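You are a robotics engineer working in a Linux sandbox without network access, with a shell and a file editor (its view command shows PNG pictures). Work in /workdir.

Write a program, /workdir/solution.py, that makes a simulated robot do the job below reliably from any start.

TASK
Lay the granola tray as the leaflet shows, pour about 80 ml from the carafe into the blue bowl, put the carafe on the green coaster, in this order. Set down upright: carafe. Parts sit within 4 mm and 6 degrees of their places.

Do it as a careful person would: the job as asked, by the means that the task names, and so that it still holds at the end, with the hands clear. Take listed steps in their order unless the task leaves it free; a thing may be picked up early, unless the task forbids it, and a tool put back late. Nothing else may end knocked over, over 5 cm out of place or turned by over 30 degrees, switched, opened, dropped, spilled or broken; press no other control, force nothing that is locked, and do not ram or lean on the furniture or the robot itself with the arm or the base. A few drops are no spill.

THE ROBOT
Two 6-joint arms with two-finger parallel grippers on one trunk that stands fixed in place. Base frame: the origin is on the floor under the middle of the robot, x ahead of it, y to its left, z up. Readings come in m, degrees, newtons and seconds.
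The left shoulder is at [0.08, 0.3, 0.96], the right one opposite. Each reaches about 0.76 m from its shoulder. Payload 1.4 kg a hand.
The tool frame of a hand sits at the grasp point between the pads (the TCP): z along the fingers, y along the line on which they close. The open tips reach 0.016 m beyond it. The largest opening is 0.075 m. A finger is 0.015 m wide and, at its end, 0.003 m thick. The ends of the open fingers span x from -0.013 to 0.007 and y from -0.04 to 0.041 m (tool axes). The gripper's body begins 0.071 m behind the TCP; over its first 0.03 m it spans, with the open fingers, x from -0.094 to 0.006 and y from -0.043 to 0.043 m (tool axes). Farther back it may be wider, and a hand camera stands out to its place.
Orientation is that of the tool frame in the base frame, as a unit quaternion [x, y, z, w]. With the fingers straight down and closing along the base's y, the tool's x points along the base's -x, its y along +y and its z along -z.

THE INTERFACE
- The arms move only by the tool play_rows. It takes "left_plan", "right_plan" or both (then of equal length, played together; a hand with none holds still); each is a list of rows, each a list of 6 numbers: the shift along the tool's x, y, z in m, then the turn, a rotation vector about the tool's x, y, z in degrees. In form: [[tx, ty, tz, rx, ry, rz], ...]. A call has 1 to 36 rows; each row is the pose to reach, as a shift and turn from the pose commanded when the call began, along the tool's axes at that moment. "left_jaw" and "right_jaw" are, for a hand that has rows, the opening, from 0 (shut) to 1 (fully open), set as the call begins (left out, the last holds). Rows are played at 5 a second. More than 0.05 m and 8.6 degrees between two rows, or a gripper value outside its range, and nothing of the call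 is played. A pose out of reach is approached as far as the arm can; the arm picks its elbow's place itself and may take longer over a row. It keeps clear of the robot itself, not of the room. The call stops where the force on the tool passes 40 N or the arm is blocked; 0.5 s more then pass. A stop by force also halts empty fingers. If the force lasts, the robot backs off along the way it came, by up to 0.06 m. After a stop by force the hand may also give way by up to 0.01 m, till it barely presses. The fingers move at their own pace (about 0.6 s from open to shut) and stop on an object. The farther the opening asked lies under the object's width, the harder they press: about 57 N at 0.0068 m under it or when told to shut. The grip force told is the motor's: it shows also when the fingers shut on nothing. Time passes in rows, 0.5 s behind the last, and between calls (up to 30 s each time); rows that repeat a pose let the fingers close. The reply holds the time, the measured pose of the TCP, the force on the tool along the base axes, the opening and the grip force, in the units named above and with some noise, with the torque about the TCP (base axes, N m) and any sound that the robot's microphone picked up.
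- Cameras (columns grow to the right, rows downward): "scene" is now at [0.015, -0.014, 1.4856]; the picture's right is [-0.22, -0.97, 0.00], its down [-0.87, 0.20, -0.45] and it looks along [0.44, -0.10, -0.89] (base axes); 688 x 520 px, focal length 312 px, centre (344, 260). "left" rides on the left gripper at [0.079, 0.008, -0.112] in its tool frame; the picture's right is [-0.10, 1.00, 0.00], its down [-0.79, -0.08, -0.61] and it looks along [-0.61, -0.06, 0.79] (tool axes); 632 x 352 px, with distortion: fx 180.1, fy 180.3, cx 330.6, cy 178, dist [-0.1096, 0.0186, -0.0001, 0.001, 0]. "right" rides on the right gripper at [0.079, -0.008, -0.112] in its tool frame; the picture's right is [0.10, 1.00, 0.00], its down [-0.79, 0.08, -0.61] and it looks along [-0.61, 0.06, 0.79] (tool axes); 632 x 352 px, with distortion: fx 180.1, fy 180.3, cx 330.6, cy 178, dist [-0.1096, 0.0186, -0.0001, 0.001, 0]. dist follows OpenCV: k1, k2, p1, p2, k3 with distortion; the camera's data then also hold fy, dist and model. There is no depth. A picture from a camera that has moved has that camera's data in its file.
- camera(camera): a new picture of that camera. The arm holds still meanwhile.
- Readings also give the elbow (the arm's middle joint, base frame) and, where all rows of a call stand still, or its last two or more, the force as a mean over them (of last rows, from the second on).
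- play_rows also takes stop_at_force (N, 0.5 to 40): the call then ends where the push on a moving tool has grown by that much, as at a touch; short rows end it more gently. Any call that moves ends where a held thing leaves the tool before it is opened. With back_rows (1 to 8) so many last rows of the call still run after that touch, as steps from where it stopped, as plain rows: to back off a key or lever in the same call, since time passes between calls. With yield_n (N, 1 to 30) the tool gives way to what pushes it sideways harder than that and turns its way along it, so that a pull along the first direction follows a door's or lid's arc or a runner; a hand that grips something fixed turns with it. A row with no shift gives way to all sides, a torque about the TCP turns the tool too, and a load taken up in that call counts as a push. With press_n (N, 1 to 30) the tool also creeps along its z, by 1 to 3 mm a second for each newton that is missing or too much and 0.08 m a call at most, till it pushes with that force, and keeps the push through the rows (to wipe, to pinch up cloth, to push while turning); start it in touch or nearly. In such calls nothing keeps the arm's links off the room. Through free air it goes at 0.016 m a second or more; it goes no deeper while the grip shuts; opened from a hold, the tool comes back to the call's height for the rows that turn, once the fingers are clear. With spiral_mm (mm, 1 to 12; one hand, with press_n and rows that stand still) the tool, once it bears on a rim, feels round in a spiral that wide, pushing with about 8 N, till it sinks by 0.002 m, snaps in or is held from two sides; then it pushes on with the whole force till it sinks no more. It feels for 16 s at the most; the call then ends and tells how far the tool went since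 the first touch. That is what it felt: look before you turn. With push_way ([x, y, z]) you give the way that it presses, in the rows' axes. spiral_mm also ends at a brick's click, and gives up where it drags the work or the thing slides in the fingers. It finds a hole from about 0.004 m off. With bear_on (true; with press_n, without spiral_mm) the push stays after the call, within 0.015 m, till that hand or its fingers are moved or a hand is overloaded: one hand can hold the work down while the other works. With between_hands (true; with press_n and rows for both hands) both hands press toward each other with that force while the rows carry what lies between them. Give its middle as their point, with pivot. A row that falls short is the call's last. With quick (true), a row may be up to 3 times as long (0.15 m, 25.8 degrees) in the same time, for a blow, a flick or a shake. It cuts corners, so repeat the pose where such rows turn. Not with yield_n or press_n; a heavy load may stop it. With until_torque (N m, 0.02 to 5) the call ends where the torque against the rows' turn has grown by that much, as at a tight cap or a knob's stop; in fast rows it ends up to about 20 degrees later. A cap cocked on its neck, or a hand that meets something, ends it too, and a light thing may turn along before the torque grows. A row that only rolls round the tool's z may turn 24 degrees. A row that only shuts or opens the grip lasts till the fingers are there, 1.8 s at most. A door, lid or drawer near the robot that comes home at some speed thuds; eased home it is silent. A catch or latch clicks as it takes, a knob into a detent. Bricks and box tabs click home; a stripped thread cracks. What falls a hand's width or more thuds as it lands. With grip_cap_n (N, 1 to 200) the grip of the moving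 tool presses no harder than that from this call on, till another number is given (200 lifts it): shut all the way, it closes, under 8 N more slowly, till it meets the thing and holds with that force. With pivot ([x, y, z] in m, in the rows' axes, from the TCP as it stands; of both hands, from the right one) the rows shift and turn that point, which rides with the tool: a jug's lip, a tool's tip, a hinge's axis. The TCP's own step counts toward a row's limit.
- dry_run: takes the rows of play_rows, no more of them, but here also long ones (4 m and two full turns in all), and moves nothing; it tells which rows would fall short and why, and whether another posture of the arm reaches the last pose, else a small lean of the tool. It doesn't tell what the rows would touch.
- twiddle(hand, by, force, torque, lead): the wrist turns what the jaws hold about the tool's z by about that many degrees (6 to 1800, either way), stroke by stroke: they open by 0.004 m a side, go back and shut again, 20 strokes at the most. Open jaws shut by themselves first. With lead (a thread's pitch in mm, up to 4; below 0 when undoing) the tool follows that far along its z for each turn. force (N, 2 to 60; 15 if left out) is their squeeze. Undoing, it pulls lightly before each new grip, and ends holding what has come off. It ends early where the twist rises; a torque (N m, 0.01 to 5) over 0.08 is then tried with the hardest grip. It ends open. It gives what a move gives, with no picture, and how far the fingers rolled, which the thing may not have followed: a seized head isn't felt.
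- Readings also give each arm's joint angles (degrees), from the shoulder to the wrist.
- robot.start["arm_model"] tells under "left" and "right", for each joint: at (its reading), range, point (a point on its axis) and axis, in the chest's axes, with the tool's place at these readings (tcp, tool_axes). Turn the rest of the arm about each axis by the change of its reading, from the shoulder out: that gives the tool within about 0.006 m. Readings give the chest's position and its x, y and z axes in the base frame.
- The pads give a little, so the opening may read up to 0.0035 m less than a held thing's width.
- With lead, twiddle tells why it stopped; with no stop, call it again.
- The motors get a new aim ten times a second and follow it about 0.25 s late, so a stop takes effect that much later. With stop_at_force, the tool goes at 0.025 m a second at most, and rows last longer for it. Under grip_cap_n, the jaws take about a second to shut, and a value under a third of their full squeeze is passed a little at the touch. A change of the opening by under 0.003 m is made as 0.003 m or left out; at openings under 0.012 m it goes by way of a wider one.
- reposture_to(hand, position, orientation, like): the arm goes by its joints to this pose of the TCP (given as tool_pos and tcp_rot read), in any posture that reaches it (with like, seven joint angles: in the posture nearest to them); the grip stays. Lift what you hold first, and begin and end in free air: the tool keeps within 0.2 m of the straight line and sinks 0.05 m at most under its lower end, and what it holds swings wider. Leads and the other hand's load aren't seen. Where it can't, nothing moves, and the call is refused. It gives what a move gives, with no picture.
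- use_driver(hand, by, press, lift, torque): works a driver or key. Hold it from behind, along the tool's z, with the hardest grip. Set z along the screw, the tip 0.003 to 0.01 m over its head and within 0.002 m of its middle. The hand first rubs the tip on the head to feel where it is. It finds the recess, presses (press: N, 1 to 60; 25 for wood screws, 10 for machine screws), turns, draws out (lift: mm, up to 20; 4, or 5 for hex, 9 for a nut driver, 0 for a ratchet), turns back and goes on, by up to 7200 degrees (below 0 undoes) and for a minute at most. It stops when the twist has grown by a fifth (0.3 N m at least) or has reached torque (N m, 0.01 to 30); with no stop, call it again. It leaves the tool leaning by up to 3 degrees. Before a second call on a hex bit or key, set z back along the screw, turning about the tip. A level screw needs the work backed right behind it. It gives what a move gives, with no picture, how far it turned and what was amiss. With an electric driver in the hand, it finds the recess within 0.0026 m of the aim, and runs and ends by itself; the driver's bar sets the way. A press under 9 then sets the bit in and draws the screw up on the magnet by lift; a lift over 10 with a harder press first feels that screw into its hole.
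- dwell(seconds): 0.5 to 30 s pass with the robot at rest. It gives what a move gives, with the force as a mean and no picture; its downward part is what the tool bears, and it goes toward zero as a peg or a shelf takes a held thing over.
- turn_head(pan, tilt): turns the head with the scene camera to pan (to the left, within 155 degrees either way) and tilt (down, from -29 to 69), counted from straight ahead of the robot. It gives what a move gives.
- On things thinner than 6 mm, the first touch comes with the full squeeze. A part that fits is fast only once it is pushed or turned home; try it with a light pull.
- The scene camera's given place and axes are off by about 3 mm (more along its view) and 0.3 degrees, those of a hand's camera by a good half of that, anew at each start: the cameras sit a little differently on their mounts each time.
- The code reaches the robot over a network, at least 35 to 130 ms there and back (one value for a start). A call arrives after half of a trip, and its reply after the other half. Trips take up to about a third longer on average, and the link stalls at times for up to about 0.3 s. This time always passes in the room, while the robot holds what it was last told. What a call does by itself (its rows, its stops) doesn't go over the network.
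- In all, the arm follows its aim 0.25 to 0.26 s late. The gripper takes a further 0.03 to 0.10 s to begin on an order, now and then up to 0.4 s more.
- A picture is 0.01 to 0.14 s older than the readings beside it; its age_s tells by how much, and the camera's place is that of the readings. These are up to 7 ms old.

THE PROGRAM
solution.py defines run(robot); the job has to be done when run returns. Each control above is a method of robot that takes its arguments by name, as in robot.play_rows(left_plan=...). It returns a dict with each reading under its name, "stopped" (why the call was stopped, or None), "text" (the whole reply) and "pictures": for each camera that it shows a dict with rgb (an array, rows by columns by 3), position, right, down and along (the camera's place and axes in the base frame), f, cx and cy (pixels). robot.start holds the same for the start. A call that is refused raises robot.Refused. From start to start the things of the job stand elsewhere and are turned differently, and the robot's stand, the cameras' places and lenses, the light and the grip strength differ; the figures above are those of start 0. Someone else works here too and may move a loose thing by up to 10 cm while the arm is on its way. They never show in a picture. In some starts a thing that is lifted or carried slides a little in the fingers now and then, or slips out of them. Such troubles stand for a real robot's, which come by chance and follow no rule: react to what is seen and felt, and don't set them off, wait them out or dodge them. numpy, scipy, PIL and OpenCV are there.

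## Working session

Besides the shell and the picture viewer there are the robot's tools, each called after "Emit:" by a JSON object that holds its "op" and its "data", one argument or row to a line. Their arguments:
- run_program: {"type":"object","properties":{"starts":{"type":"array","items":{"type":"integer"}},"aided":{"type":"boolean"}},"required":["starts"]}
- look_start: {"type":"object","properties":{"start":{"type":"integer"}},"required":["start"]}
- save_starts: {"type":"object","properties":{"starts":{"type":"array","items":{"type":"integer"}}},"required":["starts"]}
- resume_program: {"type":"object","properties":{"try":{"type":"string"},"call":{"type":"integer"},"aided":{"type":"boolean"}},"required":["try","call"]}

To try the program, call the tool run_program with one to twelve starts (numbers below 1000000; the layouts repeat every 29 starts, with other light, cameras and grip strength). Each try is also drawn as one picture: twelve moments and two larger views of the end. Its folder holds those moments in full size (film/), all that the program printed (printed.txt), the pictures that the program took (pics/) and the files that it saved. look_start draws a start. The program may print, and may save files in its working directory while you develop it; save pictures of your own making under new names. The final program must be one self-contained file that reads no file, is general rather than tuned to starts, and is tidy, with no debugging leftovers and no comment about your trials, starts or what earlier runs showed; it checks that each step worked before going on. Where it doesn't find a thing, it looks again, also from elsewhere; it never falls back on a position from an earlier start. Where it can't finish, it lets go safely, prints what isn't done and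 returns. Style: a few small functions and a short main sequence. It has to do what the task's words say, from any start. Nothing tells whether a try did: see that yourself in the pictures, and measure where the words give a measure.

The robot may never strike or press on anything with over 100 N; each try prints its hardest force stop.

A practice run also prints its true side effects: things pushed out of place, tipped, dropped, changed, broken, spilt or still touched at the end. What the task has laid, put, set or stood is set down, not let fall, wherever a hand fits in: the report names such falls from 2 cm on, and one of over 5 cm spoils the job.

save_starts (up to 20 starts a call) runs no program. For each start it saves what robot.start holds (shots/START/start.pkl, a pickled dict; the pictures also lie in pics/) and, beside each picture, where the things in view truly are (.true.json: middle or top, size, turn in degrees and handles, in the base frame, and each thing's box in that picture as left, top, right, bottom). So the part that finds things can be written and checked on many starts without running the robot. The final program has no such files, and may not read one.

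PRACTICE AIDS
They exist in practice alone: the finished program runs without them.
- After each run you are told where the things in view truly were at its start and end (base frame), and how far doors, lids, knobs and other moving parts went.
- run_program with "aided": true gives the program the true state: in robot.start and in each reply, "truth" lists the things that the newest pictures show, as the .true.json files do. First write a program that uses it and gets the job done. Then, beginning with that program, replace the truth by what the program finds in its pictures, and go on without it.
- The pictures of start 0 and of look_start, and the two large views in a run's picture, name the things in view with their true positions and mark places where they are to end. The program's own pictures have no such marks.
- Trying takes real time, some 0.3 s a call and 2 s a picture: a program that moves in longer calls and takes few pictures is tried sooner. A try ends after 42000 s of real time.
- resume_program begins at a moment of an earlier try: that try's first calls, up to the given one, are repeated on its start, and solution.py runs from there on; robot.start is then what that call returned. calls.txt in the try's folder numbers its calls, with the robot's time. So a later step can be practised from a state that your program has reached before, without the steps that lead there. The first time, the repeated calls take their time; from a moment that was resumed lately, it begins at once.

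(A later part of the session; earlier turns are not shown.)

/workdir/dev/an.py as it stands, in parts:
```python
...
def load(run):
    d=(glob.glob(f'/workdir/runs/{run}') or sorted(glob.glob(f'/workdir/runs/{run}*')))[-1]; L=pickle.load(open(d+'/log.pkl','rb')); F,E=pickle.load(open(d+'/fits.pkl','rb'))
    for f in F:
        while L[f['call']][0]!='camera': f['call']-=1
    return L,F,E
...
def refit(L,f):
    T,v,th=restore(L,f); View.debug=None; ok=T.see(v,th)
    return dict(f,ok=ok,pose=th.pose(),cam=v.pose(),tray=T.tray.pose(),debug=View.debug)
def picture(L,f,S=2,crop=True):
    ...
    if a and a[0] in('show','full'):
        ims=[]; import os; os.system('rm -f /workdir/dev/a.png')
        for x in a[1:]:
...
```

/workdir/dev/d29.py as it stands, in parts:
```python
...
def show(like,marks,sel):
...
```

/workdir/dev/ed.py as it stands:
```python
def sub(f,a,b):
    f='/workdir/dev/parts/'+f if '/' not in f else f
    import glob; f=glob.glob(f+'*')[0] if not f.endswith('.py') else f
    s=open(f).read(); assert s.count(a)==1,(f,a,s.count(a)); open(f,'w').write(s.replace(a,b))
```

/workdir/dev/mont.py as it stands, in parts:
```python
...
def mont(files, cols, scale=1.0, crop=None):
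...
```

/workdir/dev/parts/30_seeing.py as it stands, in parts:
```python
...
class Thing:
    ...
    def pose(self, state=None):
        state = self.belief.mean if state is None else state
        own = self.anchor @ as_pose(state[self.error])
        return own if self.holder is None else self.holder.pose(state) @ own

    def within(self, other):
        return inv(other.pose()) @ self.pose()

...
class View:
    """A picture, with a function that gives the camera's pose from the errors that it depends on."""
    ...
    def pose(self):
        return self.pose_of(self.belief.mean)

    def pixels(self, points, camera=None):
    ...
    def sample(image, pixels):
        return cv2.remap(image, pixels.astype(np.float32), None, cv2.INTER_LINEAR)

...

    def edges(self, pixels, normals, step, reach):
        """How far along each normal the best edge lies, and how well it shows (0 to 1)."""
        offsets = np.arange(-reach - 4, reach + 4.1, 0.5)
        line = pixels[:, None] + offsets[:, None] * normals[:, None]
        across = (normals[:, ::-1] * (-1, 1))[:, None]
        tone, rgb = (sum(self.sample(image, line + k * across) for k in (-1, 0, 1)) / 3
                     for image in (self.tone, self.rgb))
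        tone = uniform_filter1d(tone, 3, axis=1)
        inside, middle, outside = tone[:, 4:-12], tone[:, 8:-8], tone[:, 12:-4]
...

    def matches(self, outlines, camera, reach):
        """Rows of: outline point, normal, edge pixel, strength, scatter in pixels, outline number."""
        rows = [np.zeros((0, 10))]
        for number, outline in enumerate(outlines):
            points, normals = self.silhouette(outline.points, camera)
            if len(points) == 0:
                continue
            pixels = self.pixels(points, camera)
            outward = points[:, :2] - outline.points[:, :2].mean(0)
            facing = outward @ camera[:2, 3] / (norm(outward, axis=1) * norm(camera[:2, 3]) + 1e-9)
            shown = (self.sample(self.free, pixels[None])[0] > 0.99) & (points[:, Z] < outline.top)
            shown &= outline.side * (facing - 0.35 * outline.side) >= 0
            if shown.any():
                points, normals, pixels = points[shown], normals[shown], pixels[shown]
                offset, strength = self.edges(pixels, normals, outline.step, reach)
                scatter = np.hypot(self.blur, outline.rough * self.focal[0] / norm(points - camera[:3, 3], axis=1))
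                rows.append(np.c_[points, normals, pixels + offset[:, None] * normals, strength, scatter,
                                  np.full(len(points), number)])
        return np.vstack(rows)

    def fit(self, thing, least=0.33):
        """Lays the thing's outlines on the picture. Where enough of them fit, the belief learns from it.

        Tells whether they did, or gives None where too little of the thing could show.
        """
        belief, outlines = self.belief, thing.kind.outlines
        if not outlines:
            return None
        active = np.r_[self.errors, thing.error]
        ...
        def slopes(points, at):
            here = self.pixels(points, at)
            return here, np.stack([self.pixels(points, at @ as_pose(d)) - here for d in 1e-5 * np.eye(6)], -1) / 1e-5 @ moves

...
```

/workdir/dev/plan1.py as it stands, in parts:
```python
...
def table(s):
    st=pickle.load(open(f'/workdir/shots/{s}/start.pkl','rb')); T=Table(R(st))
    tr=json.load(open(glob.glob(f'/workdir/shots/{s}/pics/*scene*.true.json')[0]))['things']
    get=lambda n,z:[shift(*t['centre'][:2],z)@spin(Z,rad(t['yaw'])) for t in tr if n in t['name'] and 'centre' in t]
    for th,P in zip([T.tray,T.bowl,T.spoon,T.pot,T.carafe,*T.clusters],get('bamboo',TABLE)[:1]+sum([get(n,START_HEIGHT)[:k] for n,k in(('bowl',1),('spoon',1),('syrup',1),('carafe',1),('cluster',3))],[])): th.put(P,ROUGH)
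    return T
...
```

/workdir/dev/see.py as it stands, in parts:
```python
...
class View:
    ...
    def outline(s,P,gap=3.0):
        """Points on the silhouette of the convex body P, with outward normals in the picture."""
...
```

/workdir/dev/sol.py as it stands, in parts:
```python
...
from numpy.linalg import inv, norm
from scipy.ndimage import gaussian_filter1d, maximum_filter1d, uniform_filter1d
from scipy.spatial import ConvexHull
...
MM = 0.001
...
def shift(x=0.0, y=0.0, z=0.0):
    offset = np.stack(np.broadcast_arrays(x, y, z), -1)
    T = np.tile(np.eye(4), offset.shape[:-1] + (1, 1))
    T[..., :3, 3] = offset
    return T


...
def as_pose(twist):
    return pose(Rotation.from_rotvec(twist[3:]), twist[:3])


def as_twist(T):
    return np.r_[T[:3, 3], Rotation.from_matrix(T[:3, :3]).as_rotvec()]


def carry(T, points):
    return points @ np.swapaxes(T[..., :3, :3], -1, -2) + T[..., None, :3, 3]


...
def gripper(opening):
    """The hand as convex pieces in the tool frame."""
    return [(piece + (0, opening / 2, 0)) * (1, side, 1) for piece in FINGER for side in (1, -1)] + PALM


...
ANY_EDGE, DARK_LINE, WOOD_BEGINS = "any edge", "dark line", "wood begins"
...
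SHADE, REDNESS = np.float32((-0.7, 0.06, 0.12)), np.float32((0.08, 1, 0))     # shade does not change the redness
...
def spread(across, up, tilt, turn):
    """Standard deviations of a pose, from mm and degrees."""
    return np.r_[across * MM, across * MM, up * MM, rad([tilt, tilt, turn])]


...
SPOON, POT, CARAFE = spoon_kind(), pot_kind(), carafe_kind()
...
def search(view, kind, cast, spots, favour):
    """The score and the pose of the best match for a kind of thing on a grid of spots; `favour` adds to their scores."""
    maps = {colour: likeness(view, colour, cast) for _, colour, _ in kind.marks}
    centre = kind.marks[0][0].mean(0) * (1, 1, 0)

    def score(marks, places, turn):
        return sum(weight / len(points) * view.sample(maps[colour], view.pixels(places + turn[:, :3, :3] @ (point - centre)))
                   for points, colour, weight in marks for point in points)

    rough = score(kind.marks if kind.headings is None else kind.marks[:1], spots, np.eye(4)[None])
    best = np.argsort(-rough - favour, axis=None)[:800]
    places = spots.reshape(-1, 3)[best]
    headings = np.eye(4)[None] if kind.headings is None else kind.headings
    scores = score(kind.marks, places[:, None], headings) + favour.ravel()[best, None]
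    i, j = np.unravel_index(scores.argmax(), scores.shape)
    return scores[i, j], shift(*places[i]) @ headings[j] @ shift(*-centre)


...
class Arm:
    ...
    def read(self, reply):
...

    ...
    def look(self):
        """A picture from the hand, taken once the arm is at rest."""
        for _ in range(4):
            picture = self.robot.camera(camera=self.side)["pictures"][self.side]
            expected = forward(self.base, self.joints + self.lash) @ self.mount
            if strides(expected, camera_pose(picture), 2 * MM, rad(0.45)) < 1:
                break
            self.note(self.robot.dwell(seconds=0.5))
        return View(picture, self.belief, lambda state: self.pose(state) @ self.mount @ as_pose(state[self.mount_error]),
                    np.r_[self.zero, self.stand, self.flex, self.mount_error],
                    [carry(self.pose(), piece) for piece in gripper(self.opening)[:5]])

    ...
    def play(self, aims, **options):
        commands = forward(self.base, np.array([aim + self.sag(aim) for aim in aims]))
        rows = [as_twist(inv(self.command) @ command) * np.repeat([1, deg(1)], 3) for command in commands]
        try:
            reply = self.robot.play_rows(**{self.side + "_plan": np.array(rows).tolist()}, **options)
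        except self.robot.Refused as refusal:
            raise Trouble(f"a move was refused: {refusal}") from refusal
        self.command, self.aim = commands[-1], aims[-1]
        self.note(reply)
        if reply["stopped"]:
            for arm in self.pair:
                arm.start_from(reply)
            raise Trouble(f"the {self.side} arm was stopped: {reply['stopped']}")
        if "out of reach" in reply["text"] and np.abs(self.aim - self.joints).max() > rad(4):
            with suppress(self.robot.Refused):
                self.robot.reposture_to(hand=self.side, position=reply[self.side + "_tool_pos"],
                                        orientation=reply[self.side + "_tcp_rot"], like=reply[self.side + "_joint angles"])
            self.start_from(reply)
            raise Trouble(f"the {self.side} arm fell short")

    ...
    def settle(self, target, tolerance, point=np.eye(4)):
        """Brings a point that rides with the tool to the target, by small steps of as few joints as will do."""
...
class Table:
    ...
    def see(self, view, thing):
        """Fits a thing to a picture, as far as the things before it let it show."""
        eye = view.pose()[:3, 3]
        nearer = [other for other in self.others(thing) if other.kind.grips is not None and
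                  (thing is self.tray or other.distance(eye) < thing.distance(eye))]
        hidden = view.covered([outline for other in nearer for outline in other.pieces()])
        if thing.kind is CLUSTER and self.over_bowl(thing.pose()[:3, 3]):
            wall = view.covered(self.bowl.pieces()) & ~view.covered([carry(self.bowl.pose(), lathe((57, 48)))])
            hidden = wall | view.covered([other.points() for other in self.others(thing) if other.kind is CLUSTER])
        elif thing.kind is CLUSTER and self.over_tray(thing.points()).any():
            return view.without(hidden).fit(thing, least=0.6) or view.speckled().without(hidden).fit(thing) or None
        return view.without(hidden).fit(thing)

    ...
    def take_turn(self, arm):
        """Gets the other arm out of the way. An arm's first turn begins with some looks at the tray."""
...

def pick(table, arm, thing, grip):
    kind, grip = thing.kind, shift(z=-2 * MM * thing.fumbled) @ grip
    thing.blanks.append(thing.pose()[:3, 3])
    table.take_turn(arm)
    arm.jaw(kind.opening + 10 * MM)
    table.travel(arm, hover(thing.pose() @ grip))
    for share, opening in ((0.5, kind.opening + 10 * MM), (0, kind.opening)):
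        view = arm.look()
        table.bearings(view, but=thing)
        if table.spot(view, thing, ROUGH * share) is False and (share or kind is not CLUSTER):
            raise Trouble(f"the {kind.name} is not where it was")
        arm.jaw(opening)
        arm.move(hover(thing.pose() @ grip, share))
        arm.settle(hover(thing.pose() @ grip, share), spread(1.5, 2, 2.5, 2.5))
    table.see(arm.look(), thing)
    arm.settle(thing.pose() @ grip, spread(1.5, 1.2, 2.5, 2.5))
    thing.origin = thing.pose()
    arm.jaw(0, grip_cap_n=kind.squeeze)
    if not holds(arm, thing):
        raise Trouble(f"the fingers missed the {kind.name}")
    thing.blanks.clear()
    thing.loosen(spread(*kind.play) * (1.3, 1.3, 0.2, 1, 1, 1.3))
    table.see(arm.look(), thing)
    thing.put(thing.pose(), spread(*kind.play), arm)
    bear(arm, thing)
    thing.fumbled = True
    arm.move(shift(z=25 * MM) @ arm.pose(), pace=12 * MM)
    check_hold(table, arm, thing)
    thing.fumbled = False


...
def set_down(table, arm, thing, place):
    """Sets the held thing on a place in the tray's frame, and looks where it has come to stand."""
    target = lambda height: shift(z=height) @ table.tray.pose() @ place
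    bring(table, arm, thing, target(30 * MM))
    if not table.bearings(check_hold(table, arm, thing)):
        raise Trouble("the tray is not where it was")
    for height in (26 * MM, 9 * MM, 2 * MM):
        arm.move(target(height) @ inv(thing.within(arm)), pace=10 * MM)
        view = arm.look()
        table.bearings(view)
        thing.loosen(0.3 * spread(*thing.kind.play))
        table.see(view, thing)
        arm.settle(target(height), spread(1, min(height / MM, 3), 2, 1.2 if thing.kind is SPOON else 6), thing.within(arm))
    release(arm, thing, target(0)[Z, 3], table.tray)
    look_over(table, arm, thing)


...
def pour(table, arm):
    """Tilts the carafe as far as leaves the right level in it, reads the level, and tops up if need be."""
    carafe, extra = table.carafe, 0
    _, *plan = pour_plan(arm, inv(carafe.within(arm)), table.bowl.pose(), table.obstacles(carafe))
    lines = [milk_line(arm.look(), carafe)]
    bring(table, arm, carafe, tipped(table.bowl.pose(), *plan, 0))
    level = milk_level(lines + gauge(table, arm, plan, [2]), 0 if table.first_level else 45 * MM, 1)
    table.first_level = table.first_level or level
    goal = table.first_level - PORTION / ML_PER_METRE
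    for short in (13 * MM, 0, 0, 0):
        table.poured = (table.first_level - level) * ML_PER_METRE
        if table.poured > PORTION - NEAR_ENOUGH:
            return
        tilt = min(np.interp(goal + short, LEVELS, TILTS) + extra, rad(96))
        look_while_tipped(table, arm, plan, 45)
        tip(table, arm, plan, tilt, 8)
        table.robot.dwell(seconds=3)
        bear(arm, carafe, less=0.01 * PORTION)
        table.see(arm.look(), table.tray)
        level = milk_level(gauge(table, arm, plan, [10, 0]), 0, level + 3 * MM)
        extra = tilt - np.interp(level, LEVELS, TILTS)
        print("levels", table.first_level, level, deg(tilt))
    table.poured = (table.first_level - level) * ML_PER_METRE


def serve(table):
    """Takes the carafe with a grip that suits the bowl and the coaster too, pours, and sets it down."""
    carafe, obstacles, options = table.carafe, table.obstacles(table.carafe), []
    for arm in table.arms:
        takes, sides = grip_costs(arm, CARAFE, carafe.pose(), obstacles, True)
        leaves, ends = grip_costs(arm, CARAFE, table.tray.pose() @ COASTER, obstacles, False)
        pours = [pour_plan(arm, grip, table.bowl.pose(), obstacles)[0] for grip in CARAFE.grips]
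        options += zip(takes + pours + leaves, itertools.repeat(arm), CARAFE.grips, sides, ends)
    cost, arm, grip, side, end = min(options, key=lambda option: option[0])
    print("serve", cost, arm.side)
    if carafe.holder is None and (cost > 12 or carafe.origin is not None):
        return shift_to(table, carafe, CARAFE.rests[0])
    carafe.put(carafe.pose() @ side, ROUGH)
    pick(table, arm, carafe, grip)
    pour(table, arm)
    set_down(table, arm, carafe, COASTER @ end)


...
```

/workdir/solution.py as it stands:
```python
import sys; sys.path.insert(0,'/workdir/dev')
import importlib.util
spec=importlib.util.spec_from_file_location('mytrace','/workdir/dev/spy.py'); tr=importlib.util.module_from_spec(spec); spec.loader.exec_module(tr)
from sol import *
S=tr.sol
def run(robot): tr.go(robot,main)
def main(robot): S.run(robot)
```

```bash
cd /workdir/dev; cat > e6.py <<'EOF'
from ed import sub
s=open('parts/30_seeing.py').read()
a=s.index('    def edges(self'); b=s.index('    def matches(self'); c=s.index('    def fit(self')
edges='''    def contrast(self, tone, step, pixels, normals, reach):
        """How well the tones along each normal show a step, at each offset."""
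        inside, middle, outside = tone[:, 4:-12], tone[:, 8:-8], tone[:, 12:-4]
        if step == DARK_LINE:
            return (np.minimum(inside, outside) - middle)[..., 0] / 0.15
        if step == ANY_EDGE:
            return norm((inside - outside) * (1, 2, 2), axis=2) / 0.2
        if step == WOOD_BEGINS:
            beyond = pixels[:, None] + np.arange(0, reach + 12, 2)[:, None] * normals[:, None]
            ground = uniform_filter1d(self.sample(self.tone, beyond) @ REDNESS, 3).min(1, keepdims=True)
            return (np.minimum(inside @ REDNESS, ground + 0.22) - outside @ REDNESS) / 0.17
        return (inside - outside) @ step / np.dot(step, step)

    def edges(self, pixels, normals, step, reach):
        """How far along each normal the best edge lies, and how well it shows (0 to 1)."""
        offsets = np.arange(-reach - 4, reach + 4.1, 0.5)
        line = pixels[:, None] + offsets[:, None] * normals[:, None]
        across = (normals[:, ::-1] * (-1, 1))[:, None]
        tone, rgb = (sum(self.sample(image, line + k * across) for k in (-1, 0, 1)) / 3
                     for image in (self.tone, self.rgb))
        tone = uniform_filter1d(tone, 3, axis=1)
        match = self.contrast(tone, step, pixels, normals, reach)
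        match *= uniform_filter1d(self.sample(self.free, line), 15, axis=1)[:, 8:-8] > 0.99
        best = np.argmax(np.tanh(match) * (1 - 0.4 * (offsets[8:-8] / (reach + 2))**2), 1)
        each = np.arange(len(best))
        if step == DARK_LINE:
            sharp = gaussian_filter1d(tone[..., 0], 1.5, axis=1, order=2)
        else:
            inner, outer = rgb[each, best + 4] + 1, rgb[each, best + 12] + 1
            shade = 1 if step == ANY_EDGE else ((outer * inner).sum(1) / (inner * inner).sum(1))[:, None]
            sharp = np.einsum("ntc,nc->nt", gaussian_filter1d(rgb, 1, axis=1, order=1), outer - shade * inner)
        near = best[:, None] + 8 + np.arange(-3, 4)
        sharp = np.take_along_axis(sharp, near, 1)
        peak = np.maximum(sharp - 0.6 * sharp.max(1, keepdims=True), 0) + 1e-9
        return (peak * offsets[near]).sum(1) / peak.sum(1), np.clip(2.5 * match[each, best] - 0.75, 0, 1)

'''
fit='''    def slopes(self, points, camera, moves):
        """The pixels of points, and how they change with the errors that move the camera."""
        here = self.pixels(points, camera)
        changes = [self.pixels(points, camera @ as_pose(nudge)) - here for nudge in 1e-5 * np.eye(6)]
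        return here, np.stack(changes, -1) / 1e-5 @ moves

    def fit(self, thing, least=0.33):
        """Lays the thing's outlines on the picture. Where enough of them fit, the belief learns from it.

        Tells whether they did, or gives None where too little of the thing could show.
        """
        belief, outlines, active = self.belief, thing.kind.outlines, np.r_[self.errors, thing.error]
        camera = lambda state: inv(thing.pose(state)) @ self.pose_of(state)
        state, prior = belief.mean, belief.cov[np.ix_(active, active)]
        nudges = 1e-5 * np.eye(len(state))[active]
        moves = np.array([as_twist(inv(camera(state)) @ camera(state + nudge)) for nudge in nudges]).T / 1e-5
        here, slope = self.slopes(np.vstack([outline.points for outline in outlines]), camera(state), moves)
        shown = self.sample(self.free, here[None])[0] > 0.99
        if not shown.any():
            return None
        doubt = np.median(np.sqrt(np.einsum("nij,jk,nik->n", slope, prior, slope))[shown])
        for reach in np.geomspace(np.clip(2 * doubt + 2, 4, 30), 3, 4 if doubt < 8 else 7).round():
            rows = self.matches(outlines, camera(state), reach)
            if len(rows) < 16:
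                return None
            here, slope = self.slopes(rows[:, :3], camera(state), moves)
            pull, info, good = weigh(rows, here, slope, prior, (state - belief.mean)[active], reach)
            state = belief.mean + belief.cov[:, active] @ pull
        if good.sum() < max(9, least * len(rows)):
            return False
        learned = belief.cov[:, active] @ info @ belief.cov[active]
        belief.mean, belief.cov = state, belief.cov - (learned + learned.T) / 2
        return True


def weigh(rows, here, slope, prior, start, reach):
    """A Kalman step in which stray edges count little and each outline may swell a bit.

    Gives the pull and the information on the errors, and how well each edge agrees.
    """
    normals, strength, scatter, size = rows[:, 3:5], rows[:, 7], rows[:, 8], len(prior)
    swell = rows[:, 9:] == np.unique(rows[:, 9])
    design = np.c_[np.einsum("ni,nij->nj", normals, slope), swell]
    joint = block_diag(prior, *(0.7 * scatter @ swell / swell.sum(0))**2)
    step = np.pad(start, (0, len(joint) - size))
    target = ((rows[:, 5:7] - here) * normals).sum(1) + design @ step
    for width in np.geomspace(reach / 2, max(reach / 8, 0.5), 4):
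        scale = np.maximum(width, 1.5 * scatter)
        weight = 0.4 * strength / (1 + ((target - design @ step) / scale)**2)**2 / scale**2
        info = design.T @ (weight[:, None] * design)
        gain = inv(np.eye(len(joint)) + info @ joint)
        pull = gain @ design.T @ (weight * target)
        step = joint @ pull
    return pull[:size], (gain @ info)[:size, :size], strength * (np.abs(target - design @ step) < 2 * scatter)


'''
open('parts/30_seeing.py','w').write(s[:a]+edges+s[b:c]+fit)
sub('10','from scipy.ndimage','from scipy.linalg import block_diag\nfrom scipy.ndimage')
sub('35','''    """The score and the pose of the best match for a kind of thing on a grid of spots; `favour` adds to their scores."""''',
'''    """The score and pose of the best match for a kind of thing on a grid of spots; `favour` adds to their scores."""''')
sub('35','''        return sum(weight / len(points) * view.sample(maps[colour], view.pixels(places + turn[:, :3, :3] @ (point - centre)))
                   for points, colour, weight in marks for point in points)''','''        return sum(view.sample(maps[colour], view.pixels(places + turn[:, :3, :3] @ (point - centre)))
                   * weight / len(points) for points, colour, weight in marks for point in points)''')
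sub('40','''        return View(picture, self.belief, lambda state: self.pose(state) @ self.mount @ as_pose(state[self.mount_error]),
                    np.r_[self.zero, self.stand, self.flex, self.mount_error],
                    [carry(self.pose(), piece) for piece in gripper(self.opening)[:5]])''','''        camera = lambda state: self.pose(state) @ self.mount @ as_pose(state[self.mount_error])
        return View(picture, self.belief, camera, np.r_[self.zero, self.stand, self.flex, self.mount_error],
                    [carry(self.pose(), piece) for piece in gripper(self.opening)[:5]])''')
sub('40','''            with suppress(self.robot.Refused):
                self.robot.reposture_to(hand=self.side, position=reply[self.side + "_tool_pos"],
                                        orientation=reply[self.side + "_tcp_rot"], like=reply[self.side + "_joint angles"])
''','''            position, turn, angles = (reply[f"{self.side}_{name}"] for name in ("tool_pos", "tcp_rot", "joint angles"))
            with suppress(self.robot.Refused):
                self.robot.reposture_to(hand=self.side, position=position, orientation=turn, like=angles)
''')
sub('70','''        arm.settle(target(height), spread(1, min(height / MM, 3), 2, 1.2 if thing.kind is SPOON else 6), thing.within(arm))
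''','''        tolerance = spread(1, min(height / MM, 3), 2, 1.2 if thing.kind is SPOON else 6)
        arm.settle(target(height), tolerance, thing.within(arm))
''')
sub('70','''def pick(table, arm, thing, grip):
    kind, grip = thing.kind, shift(z=-2 * MM * thing.fumbled) @ grip
    thing.blanks.append(thing.pose()[:3, 3])
    table.take_turn(arm)
''','''def approach(table, arm, thing, grip):
    """Brings the open fingers round a thing, in steps with a look before each."""
    kind = thing.kind
    table.take_turn(arm)
''')
sub('70','''    arm.settle(thing.pose() @ grip, spread(1.5, 1.2, 2.5, 2.5))
    thing.origin''','''    arm.settle(thing.pose() @ grip, spread(1.5, 1.2, 2.5, 2.5))


def pick(table, arm, thing, grip):
    kind = thing.kind
    thing.blanks.append(thing.pose()[:3, 3])
    approach(table, arm, thing, shift(z=-2 * MM * thing.fumbled) @ grip)
    thing.origin''')
sub('80','''        print("levels", table.first_level, level, deg(tilt))
''','')
sub('80','''    print("serve", cost, arm.side)
''','')
sub('60','''        eye = view.pose()[:3, 3]
''','''        if not thing.kind.outlines:
            return None
        eye = view.pose()[:3, 3]
''')
EOF
python e6.py; cat > build.sh <<'EOF'
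#!/bin/bash
cd /workdir/dev; cat parts/*.py > final.py
sed 's/^        if good.sum() < max(9/        View.debug = dict(rows=rows, good=good, doubt=doubt)\n&/; s/^        extra = tilt - np.interp.*/&\n        print("levels", table.first_level, level, deg(tilt))/' final.py > sol.py
EOF
./build.sh; diff final.py sol.py; awk 'length>120{print FILENAME": "FNR": "length}' parts/*.py; wc -l final.py
python - <<'EOF'
from an import *
L,F,E=load('030_start36/'); out=[]
for f in F[::9]:
    if f['name']=='leaflet': continue
    g=refit(L,f); out.append((g['ok']==f['ok'],norm((g['pose']-f['pose'])[:3,3])*1e3,f['name'],f['call']))
print(len(out),sum(o[0] for o in out),sorted(out,key=lambda o:-o[1])[:6])
EOF
```

```text
521a522
>         View.debug = dict(rows=rows, good=good, doubt=doubt)
1295a1297
>         print("levels", table.first_level, level, deg(tilt))
1370 final.py
40 40 [(True, np.float64(0.01181147802349363), 'bowl', 254), (True, np.float64(0.0036838010431569385), 'spoon', 194), (True, np.float64(0.002449207929715284), 'bowl', 42), (True, np.float64(0.0006192581397971775), 'tray', 10), (True, np.float64(0.0004012666869257), 'bowl', 156), (True, np.float64(0.0003958237856844049), 'tray', 317)]
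```

```bash
cd /workdir; cp dev/final.py solution.py; python -c "import solution"
```

```text
(no output)
```

Emit:
{"op": "run_program", "data": {
  "starts": [101,102,103,104,105,106,107,108,109,110],
  "aided": false
}}

```text
start 101: the program ran to its end; ended at 767 s after 499 calls; force stops 0; side effects: none; picture: runs/031_start101/film.png
truly, at the start (base frame, m): blue bowl middle [0.506, 0.397, 0.768], turned -81.0 degrees; breakfast spoon middle [0.595, -0.343, 0.754], turned 84.0 degrees; syrup pot middle [0.474, -0.401, 0.766], turned -6.0 degrees; large granola cluster middle [0.356, 0.489, 0.755], turned -81.0 degrees; large granola cluster middle [0.347, 0.417, 0.755], turned -31.0 degrees; large granola cluster middle [0.377, 0.352, 0.755], turned 19.0 degrees; bamboo granola tray middle [0.444, 0.069, 0.75], turned 9.0 degrees; carafe middle [0.474, -0.255, 0.8], turned -6.0 degrees; green coaster top [0.356, -0.012, 0.752], turned -171.0 degrees; breakfast fittings tray middle [0.521, -0.335, 0.745], turned -6.0 degrees; breakfast parts tray middle [0.44, 0.432, 0.745], turned -81.0 degrees; breakfast leaflet middle [0.738, 0.1, 0.873], turned -87.0 degrees; granola bar middle [0.61, -0.67, 0.748], turned -87.0 degrees
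truly, at the end (base frame, m): blue bowl middle [0.436, 0.08, 0.772], turned 171.0 degrees; breakfast spoon middle [0.549, 0.086, 0.758], turned 100.0 degrees; syrup pot middle [0.326, 0.119, 0.77], turned -164.0 degrees; large granola cluster middle [0.434, 0.097, 0.763], turned 108.0 degrees; large granola cluster middle [0.454, 0.072, 0.763], turned -144.0 degrees; large granola cluster middle [0.422, 0.067, 0.763], turned -11.0 degrees; bamboo granola tray middle [0.444, 0.069, 0.75], turned 9.0 degrees; carafe middle [0.356, -0.012, 0.808], turned 32.0 degrees; green coaster top [0.356, -0.012, 0.752], turned -171.0 degrees; breakfast parts tray middle [0.441, 0.432, 0.745], turned -81.0 degrees
83 ml poured

start 102: the program ran to its end; ended at 783 s after 452 calls; force stops 0; side effects: none; picture: runs/031_start102/film.png
truly, at the start (base frame, m): blue bowl middle [0.504, 0.252, 0.768], turned -88.0 degrees; breakfast spoon middle [0.423, -0.495, 0.754], turned -23.0 degrees; syrup pot middle [0.404, -0.362, 0.766], turned -113.0 degrees; large granola cluster middle [0.365, 0.362, 0.755], turned -88.0 degrees; large granola cluster middle [0.348, 0.292, 0.755], turned -38.0 degrees; large granola cluster middle [0.37, 0.223, 0.755], turned 12.0 degrees; bamboo granola tray middle [0.461, -0.057, 0.75], turned -78.0 degrees; carafe middle [0.543, -0.405, 0.8], turned -113.0 degrees; green coaster top [0.377, 0.028, 0.752], turned 102.0 degrees; breakfast parts tray middle [0.442, 0.295, 0.745], turned -88.0 degrees; breakfast fittings tray middle [0.453, -0.426, 0.745], turned -113.0 degrees; breakfast leaflet middle [0.722, 0.003, 0.873], turned -90.0 degrees
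truly, at the end (base frame, m): blue bowl middle [0.473, -0.047, 0.772], turned -94.0 degrees; breakfast spoon middle [0.483, -0.162, 0.758], turned 12.0 degrees; syrup pot middle [0.505, 0.062, 0.77], turned 29.0 degrees; large granola cluster middle [0.459, -0.032, 0.763], turned 156.0 degrees; large granola cluster middle [0.49, -0.042, 0.763], turned 42.0 degrees; large granola cluster middle [0.466, -0.066, 0.763], turned -7.0 degrees; bamboo granola tray middle [0.461, -0.057, 0.75], turned -78.0 degrees; carafe middle [0.375, 0.026, 0.808], turned 6.0 degrees; green coaster top [0.377, 0.028, 0.752], turned 102.0 degrees; breakfast fittings tray middle [0.453, -0.426, 0.745], turned -113.0 degrees
the left arm was stopped: stopped in row 5 (left hand): the held thing left the tool; the commanded pose is now the measured one; looking again
81 ml poured

start 103: the program ran to its end; ended at 821 s after 474 calls; force stops 0; side effects: none; picture: runs/031_start103/film.png
truly, at the start (base frame, m): blue bowl middle [0.551, 0.294, 0.768], turned -92.0 degrees; breakfast spoon middle [0.448, -0.397, 0.754], turned -76.0 degrees; syrup pot middle [0.543, -0.301, 0.766], turned -166.0 degrees; large granola cluster middle [0.421, 0.413, 0.755], turned -92.0 degrees; large granola cluster middle [0.398, 0.344, 0.755], turned -42.0 degrees; large granola cluster middle [0.416, 0.274, 0.755], turned 8.0 degrees; bamboo granola tray middle [0.474, 0.044, 0.75], turned 13.0 degrees; carafe middle [0.593, -0.438, 0.8], turned -166.0 degrees; green coaster top [0.391, -0.041, 0.752], turned -167.0 degrees; breakfast parts tray middle [0.493, 0.341, 0.745], turned -92.0 degrees; breakfast fittings tray middle [0.521, -0.379, 0.745], turned -166.0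 degrees
truly, at the end (base frame, m): blue bowl middle [0.467, 0.054, 0.772], turned -158.0 degrees; breakfast spoon middle [0.58, 0.069, 0.758], turned 103.0 degrees; syrup pot middle [0.355, 0.087, 0.77], turned -123.0 degrees; large granola cluster middle [0.462, 0.074, 0.763], turned 132.0 degrees; large granola cluster middle [0.453, 0.039, 0.763], turned -64.0 degrees; large granola cluster middle [0.484, 0.048, 0.763], turned 45.0 degrees; bamboo granola tray middle [0.475, 0.043, 0.75], turned 13.0 degrees; carafe middle [0.391, -0.044, 0.808], turned -44.0 degrees; green coaster top [0.391, -0.042, 0.752], turned -167.0 degrees
79 ml poured

start 104: the program ran to its end; ended at 795 s after 479 calls; force stops 0; side effects: none; picture: runs/031_start104/film.png
truly, at the start (base frame, m): blue bowl middle [0.545, 0.247, 0.768], turned -90.0 degrees; breakfast spoon middle [0.461, -0.428, 0.754], turned -4.0 degrees; syrup pot middle [0.399, -0.308, 0.766], turned -94.0 degrees; large granola cluster middle [0.411, 0.363, 0.755], turned -90.0 degrees; large granola cluster middle [0.391, 0.293, 0.755], turned -40.0 degrees; large granola cluster middle [0.411, 0.224, 0.755], turned 10.0 degrees; bamboo granola tray middle [0.535, -0.03, 0.75], turned -85.0 degrees; carafe middle [0.545, -0.303, 0.8], turned -94.0 degrees; green coaster top [0.461, 0.064, 0.752], turned 95.0 degrees; breakfast fittings tray middle [0.467, -0.353, 0.745], turned -94.0 degrees; breakfast parts tray middle [0.486, 0.293, 0.745], turned -90.0 degrees
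truly, at the end (base frame, m): blue bowl middle [0.546, -0.02, 0.772], turned -72.0 degrees; breakfast spoon middle [0.546, -0.135, 0.758], turned 6.0 degrees; syrup pot middle [0.593, 0.083, 0.77], turned 13.0 degrees; large granola cluster middle [0.537, -0.006, 0.763], turned 163.0 degrees; bamboo granola tray middle [0.535, -0.029, 0.75], turned -85.0 degrees; carafe middle [0.461, 0.063, 0.808], turned -76.0 degrees
82 ml poured

start 105: the program ran to its end; ended at 676 s after 372 calls; force stops 0; side effects: none; picture: runs/031_start105/film.png
truly, at the start (base frame, m): blue bowl middle [0.447, 0.301, 0.768], turned -93.0 degrees; breakfast spoon middle [0.548, -0.352, 0.754], turned 90.0 degrees; syrup pot middle [0.433, -0.423, 0.766], turned 0.0 degrees; large granola cluster middle [0.319, 0.423, 0.755], turned -93.0 degrees; large granola cluster middle [0.295, 0.355, 0.755], turned -43.0 degrees; large granola cluster middle [0.311, 0.284, 0.755], turned 7.0 degrees; bamboo granola tray middle [0.373, -0.019, 0.75], turned 90.0 degrees; carafe middle [0.418, -0.278, 0.8], turned 0.0 degrees; green coaster top [0.437, -0.119, 0.752], turned -90.0 degrees; breakfast parts tray middle [0.39, 0.35, 0.745], turned -93.0 degrees; breakfast fittings tray middle [0.473, -0.352, 0.745], turned 0.0 degrees; breakfast leaflet middle [0.676, 0.083, 0.873], turned -91.0 degrees
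truly, at the end (base frame, m): blue bowl middle [0.359, -0.026, 0.772], turned -131.0 degrees; breakfast spoon middle [0.374, 0.089, 0.758], turned 179.0 degrees; syrup pot middle [0.305, -0.126, 0.77], turned 52.0 degrees; large granola cluster middle [0.371, -0.041, 0.763], turned 116.0 degrees; large granola cluster middle [0.341, -0.026, 0.763], turned -137.0 degrees; large granola cluster middle [0.371, -0.009, 0.763], turned 177.0 degrees; bamboo granola tray middle [0.373, -0.019, 0.75], turned 90.0 degrees; carafe middle [0.438, -0.122, 0.808], turned 20.0 degrees; green coaster top [0.437, -0.119, 0.752], turned -90.0 degrees; breakfast parts tray middle [0.39, 0.35, 0.745], turned -93.0 degrees; breakfast fittings tray middle [0.473, -0.352, 0.745], turned 0.0 degrees
78 ml poured

start 106: the program ran to its end; ended at 1423 s after 839 calls; force stops 0; side effects: none; picture: runs/031_start106/film.png
truly, at the start (base frame, m): blue bowl middle [0.557, 0.31, 0.768], turned -90.0 degrees; breakfast spoon middle [0.577, -0.35, 0.756], turned 132.0 degrees; syrup pot middle [0.538, -0.479, 0.769], turned 42.0 degrees; large granola cluster middle [0.422, 0.424, 0.755], turned -90.0 degrees; large granola cluster middle [0.402, 0.355, 0.755], turned -40.0 degrees; large granola cluster middle [0.423, 0.285, 0.755], turned 10.0 degrees; bamboo granola tray middle [0.476, -0.029, 0.75], turned 17.0 degrees; carafe middle [0.43, -0.381, 0.801], turned 42.0 degrees; green coaster top [0.399, -0.12, 0.752], turned -163.0 degrees; breakfast parts tray middle [0.497, 0.355, 0.745], turned -90.0 degrees; breakfast fittings tray middle [0.521, -0.4, 0.747], turned 42.0 degrees
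truly, at the end (base frame, m): blue bowl middle [0.471, -0.019, 0.772], turned -141.0 degrees; breakfast spoon middle [0.583, 0.002, 0.758], turned 106.0 degrees; syrup pot middle [0.357, 0.007, 0.77], turned 106.0 degrees; large granola cluster middle [0.457, -0.031, 0.763], turned 77.0 degrees; large granola cluster middle [0.488, -0.023, 0.763], turned -124.0 degrees; large granola cluster middle [0.467, 0.0, 0.763], turned 17.0 degrees; bamboo granola tray middle [0.48, -0.028, 0.75], turned 17.0 degrees; carafe middle [0.402, -0.119, 0.808], turned 180.0 degrees; green coaster top [0.402, -0.119, 0.752], turned -163.0 degrees
the fingers missed the spoon; looking again
the right arm was stopped: stopped in row 3 (right hand): the held thing left the tool; the commanded pose is now the measured one; looking again
the right arm was stopped: stopped in row 3 (right hand): the held thing left the tool; the commanded pose is now the measured one; looking again
78 ml poured

start 107: the program ran to its end; ended at 709 s after 425 calls; force stops 0; side effects: none; picture: runs/031_start107/film.png
truly, at the start (base frame, m): blue bowl middle [0.514, 0.136, 0.768], turned -90.0 degrees; breakfast spoon middle [0.444, -0.524, 0.754], turned 0.0 degrees; syrup pot middle [0.373, -0.41, 0.766], turned -90.0 degrees; large granola cluster middle [0.378, 0.25, 0.755], turned -90.0 degrees; large granola cluster middle [0.359, 0.18, 0.755], turned -40.0 degrees; large granola cluster middle [0.38, 0.11, 0.755], turned 10.0 degrees; bamboo granola tray middle [0.417, -0.132, 0.75], turned -81.0 degrees; carafe middle [0.518, -0.394, 0.8], turned -90.0 degrees; green coaster top [0.338, -0.043, 0.752], turned 99.0 degrees; breakfast parts tray middle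 [0.453, 0.181, 0.745], turned -90.0 degrees; breakfast fittings tray middle [0.443, -0.449, 0.745], turned -90.0 degrees; breakfast leaflet middle [0.742, -0.129, 0.873], turned -96.0 degrees
truly, at the end (base frame, m): blue bowl middle [0.428, -0.126, 0.772], turned -100.0 degrees; breakfast spoon middle [0.435, -0.238, 0.758], turned 9.0 degrees; syrup pot middle [0.469, -0.014, 0.77], turned 68.0 degrees; large granola cluster middle [0.447, -0.12, 0.763], turned -22.0 degrees; large granola cluster middle [0.417, -0.109, 0.763], turned -7.0 degrees; large granola cluster middle [0.423, -0.142, 0.763], turned 18.0 degrees; bamboo granola tray middle [0.418, -0.131, 0.75], turned -81.0 degrees; carafe middle [0.339, -0.045, 0.808], turned -31.0 degrees; green coaster top [0.339, -0.042, 0.752], turned 99.0 degrees; breakfast fittings tray middle [0.443, -0.449, 0.745], turned -90.0 degrees
81 ml poured

start 108: the program ran to its end; ended at 827 s after 495 calls; force stops 0; side effects: none; picture: runs/031_start108/film.png
truly, at the start (base frame, m): blue bowl middle [0.546, 0.278, 0.768], turned -89.0 degrees; breakfast spoon middle [0.452, -0.421, 0.754], turned -105.0 degrees; syrup pot middle [0.582, -0.384, 0.766], turned 165.0 degrees; large granola cluster middle [0.408, 0.389, 0.755], turned -89.0 degrees; large granola cluster middle [0.39, 0.319, 0.755], turned -39.0 degrees; large granola cluster middle [0.412, 0.25, 0.755], turned 11.0 degrees; bamboo granola tray middle [0.486, -0.005, 0.75], turned -88.0 degrees; carafe middle [0.558, -0.528, 0.8], turned 165.0 degrees; green coaster top [0.418, 0.093, 0.752], turned 92.0 degrees; breakfast parts tray middle [0.485, 0.321, 0.745], turned -89.0 degrees; breakfast fittings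 tray middle [0.525, -0.441, 0.745], turned 165.0 degrees; granola bar middle [0.66, -0.77, 0.748], turned -87.0 degrees
truly, at the end (base frame, m): blue bowl middle [0.5, 0.003, 0.772], turned -103.0 degrees; breakfast spoon middle [0.49, -0.112, 0.758], turned 3.0 degrees; syrup pot middle [0.549, 0.105, 0.77], turned -152.0 degrees; large granola cluster middle [0.489, 0.019, 0.763], turned 155.0 degrees; large granola cluster middle [0.491, -0.015, 0.763], turned 168.0 degrees; large granola cluster middle [0.517, 0.004, 0.763], turned 76.0 degrees; bamboo granola tray middle [0.486, -0.005, 0.75], turned -88.0 degrees; carafe middle [0.417, 0.092, 0.808], turned -64.0 degrees; green coaster top [0.418, 0.093, 0.752], turned 92.0 degrees
the fingers missed the cluster; looking again
81 ml poured

start 109: the program ran to its end; ended at 726 s after 387 calls; force stops 0; side effects: none; picture: runs/031_start109/film.png
truly, at the start (base frame, m): blue bowl middle [0.445, 0.347, 0.768], turned -93.0 degrees; breakfast spoon middle [0.456, -0.395, 0.754], turned 30.0 degrees; syrup pot middle [0.338, -0.33, 0.766], turned -61.0 degrees; large granola cluster middle [0.317, 0.47, 0.755], turned -93.0 degrees; large granola cluster middle [0.294, 0.401, 0.755], turned -43.0 degrees; large granola cluster middle [0.31, 0.331, 0.755], turned 7.0 degrees; bamboo granola tray middle [0.377, 0.078, 0.75], turned -15.0 degrees; carafe middle [0.457, -0.245, 0.8], turned -61.0 degrees; green coaster top [0.263, 0.042, 0.752], turned 165.0 degrees; breakfast fittings tray middle [0.419, -0.33, 0.745], turned -61.0 degrees; breakfast parts tray middle [0.388, 0.396, 0.745], turned -93.0 degrees; breakfast leaflet middle [0.68, 0.127, 0.873], turned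 -91.0 degrees; granola bar middle [0.56, -0.67, 0.748], turned -87.0 degrees
truly, at the end (base frame, m): blue bowl middle [0.32, 0.12, 0.772], turned -125.0 degrees; breakfast spoon middle [0.428, 0.082, 0.758], turned 76.0 degrees; syrup pot middle [0.233, 0.2, 0.77], turned 114.0 degrees; large granola cluster middle [0.299, 0.116, 0.763], turned -179.0 degrees; large granola cluster middle [0.332, 0.107, 0.763], turned 174.0 degrees; large granola cluster middle [0.323, 0.139, 0.763], turned 168.0 degrees; bamboo granola tray middle [0.322, 0.108, 0.75], turned -13.0 degrees; carafe middle [0.21, 0.067, 0.808], turned 16.0 degrees; green coaster top [0.21, 0.067, 0.752], turned 167.0 degrees; breakfast parts tray middle [0.388, 0.396, 0.745], turned -93.0 degrees; breakfast fittings tray middle [0.419, -0.33, 0.745], turned -60.0 degrees
the tray is not where it was; looking again
83 ml poured

start 110: the program ran to its end; ended at 659 s after 367 calls; force stops 0; side effects: none; picture: runs/031_start110/film.png
truly, at the start (base frame, m): blue bowl middle [0.496, 0.347, 0.768], turned -90.0 degrees; breakfast spoon middle [0.403, -0.287, 0.755], turned -157.0 degrees; syrup pot middle [0.512, -0.366, 0.768], turned 113.0 degrees; large granola cluster middle [0.36, 0.46, 0.755], turned -90.0 degrees; large granola cluster middle [0.341, 0.39, 0.755], turned -40.0 degrees; large granola cluster middle [0.362, 0.321, 0.755], turned 10.0 degrees; bamboo granola tray middle [0.424, 0.035, 0.75], turned 156.0 degrees; carafe middle [0.384, -0.435, 0.802], turned 113.0 degrees; green coaster top [0.541, 0.055, 0.752], turned -24.0 degrees; breakfast fittings tray middle [0.432, -0.356, 0.747], turned 113.0 degrees; breakfast parts tray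 middle [0.436, 0.391, 0.745], turned -90.0 degrees; breakfast leaflet middle [0.735, 0.106, 0.873], turned -87.0 degrees; granola bar middle [0.61, -0.67, 0.748], turned -87.0 degrees
truly, at the end (base frame, m): blue bowl middle [0.425, 0.021, 0.772], turned -128.0 degrees; breakfast spoon middle [0.323, 0.076, 0.758], turned -113.0 degrees; syrup pot middle [0.497, -0.071, 0.77], turned 108.0 degrees; large granola cluster middle [0.413, 0.038, 0.763], turned 128.0 degrees; large granola cluster middle [0.444, 0.025, 0.763], turned -125.0 degrees; large granola cluster middle [0.418, 0.003, 0.763], turned -46.0 degrees; bamboo granola tray middle [0.424, 0.035, 0.75], turned 156.0 degrees; carafe middle [0.539, 0.056, 0.808], turned 52.0 degrees; green coaster top [0.541, 0.055, 0.752], turned -24.0 degrees; breakfast parts tray middle [0.432, 0.394, 0.745], turned -90.0 degrees; breakfast fittings tray middle [0.432, -0.356, 0.747], turned 113.0 degrees
the fingers missed the cluster; looking again
80 ml poured
```

```bash
cd /workdir; ls runs/031_start109 | head -20; ls runs/031_start109/pics | wc -l; head -5 runs/031_start109/calls.txt; cat runs/031_start109/printed.txt; grep -rl "truly" runs/031_start109 | head
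```

```text
calls.txt
film
film.png
pics
printed.txt
solution.py
238
1 4.2 s play_rows
2 8.5 s play_rows
3 9.7 s turn_head
4 9.8 s camera
5 18.0 s turn_head
the tray is not where it was; looking again
83 ml poured
```

View /workdir/runs/031_start109/film.png

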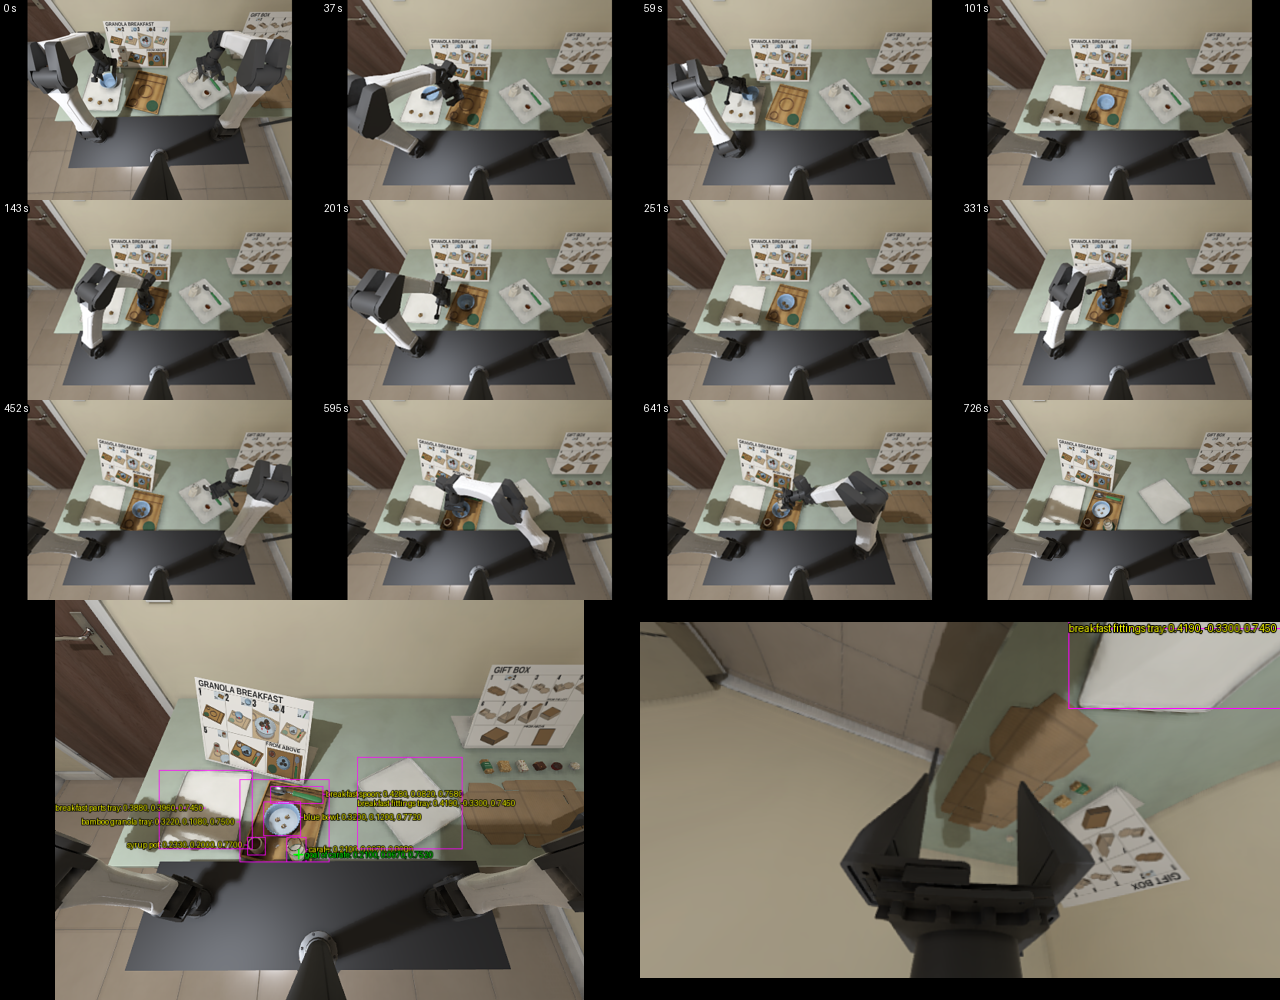

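```bash
cd /workdir/runs/031_start109; ls pics | grep png | tr '\n' ' '; awk '$2>245 && $2<460 && $4=="camera"{printf "%s(%s) ",$1,$2}' calls.txt
```

```text
000_left.png 000_right.png 000_scene.png 005_scene.png 008_scene.png 011_left.png 013_left.png 016_left.png 020_left.png 027_left.png 034_left.png 039_left.png 041_left.png 044_left.png 046_left.png 048_left.png 051_left.png 062_left.png 065_left.png 069_scene.png 073_left.png 079_left.png 085_left.png 087_left.png 089_left.png 093_left.png 095_left.png 098_left.png 103_left.png 109_left.png 111_left.png 115_scene.png 118_left.png 123_left.png 130_left.png 132_left.png 134_left.png 139_left.png 142_left.png 147_left.png 154_left.png 162_left.png 164_left.png 168_scene.png 171_left.png 175_left.png 183_left.png 192_left.png 194_left.png 198_left.png 200_left.png 202_left.png 205_left.png 215_left.png 217_left.png 219_left.png 222_left.png 225_right.png 227_right.png 230_right.png 232_right.png 234_right.png 237_scene.png 240_right.png 244_right.png 251_right.png 253_right.png 255_right.png 258_right.png 268_scene.png 271_right.png 277_right.png 285_right.png 287_right.png 289_right.png 292_right.png 294_right.png 296_right.png 300_right.png 305_right.png 307_right.png 310_scene.png 313_right.png 318_right.png 323_right.png 326_right.png 328_right.png 332_right.png 334_right.png 338_right.png 342_right.png 348_right.png 351_right.png 355_left.png 357_left.png 362_right.png 364_right.png 367_scene.png 370_right.png 375_right.png 380_right.png 382_right.png 384_right.png 385_right.png 389_right.png 391_right.png 394_right.png 396_right.png 398_right.png 400_right.png 404_right.png 406_right.png 408_right.png 410_right.png 412_right.png 415_right.png 420_right.png 427_right.png 430_right.png 140(251.1) 143(258.4) 147(263.2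) 154(272.0) 162(281.8) 164(284.0) 167(296.7) 169(298.4) 171(300.5) 174(303.5) 183(318.3) 185(322.6) 187(326.9) 189(331.1) 192(345.8) 194(348.3) 196(352.2) 198(356.0) 200(360.2) 203(368.7) 206(377.6) 210(382.5) 216(390.2) 218(392.6) 220(394.9) 223(404.6) 232(429.1) 235(438.1) 241(445.2) 248(454.4) 250(456.9) 252(459.1) 
```

```bash
cd /workdir/dev; cat > pm.py <<'EOF'
"""pm.py RUN n n n: montage of a try's own pictures"""
import sys,glob,cv2,util as U
d=glob.glob(f'/workdir/runs/{sys.argv[1]}')[0]; ims=[]
for n in sys.argv[2:]:
    f=glob.glob(f'{d}/pics/{int(n):03d}_*.png')[0]; im=cv2.imread(f)
    if 'scene' in f: im=im[110:400,90:610]
    im=cv2.resize(im,(632,352)); cv2.putText(im,f.split('/')[-1],(5,20),0,.6,(0,0,255),2); ims.append(im)
cv2.imwrite('/workdir/dev/a.png',U.mont(ims,3 if len(ims)>4 else 2,.9 if len(ims)>4 else 1))
EOF
python pm.py 031_start109 168 222 234 237 251 255 258 268 292; sed -n 195,235p ../runs/031_start109/calls.txt | tr '\n' ';'
```

```text
195 352.1 s play_rows;196 352.2 s camera;197 355.9 s play_rows;198 356.0 s camera;199 360.1 s play_rows;200 360.2 s camera;201 367.4 s play_rows;202 368.5 s turn_head;203 368.7 s camera;204 372.0 s play_rows;205 377.5 s play_rows;206 377.6 s camera;207 379.0 s play_rows;208 381.1 s play_rows;209 382.4 s play_rows;210 382.5 s camera;211 384.3 s play_rows;212 386.3 s play_rows;213 387.6 s play_rows;214 388.8 s play_rows;215 390.1 s play_rows;216 390.2 s camera;217 392.5 s play_rows;218 392.6 s camera;219 394.7 s play_rows;220 394.9 s camera;221 403.2 s play_rows;222 404.4 s play_rows;223 404.6 s camera;224 412.9 s play_rows;225 414.8 s play_rows;226 416.8 s play_rows;227 418.0 s play_rows;228 420.5 s play_rows;229 422.6 s play_rows;230 427.8 s play_rows;231 428.9 s turn_head;232 429.1 s camera;233 432.8 s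 play_rows;234 438.0 s play_rows;235 438.1 s camera;
```

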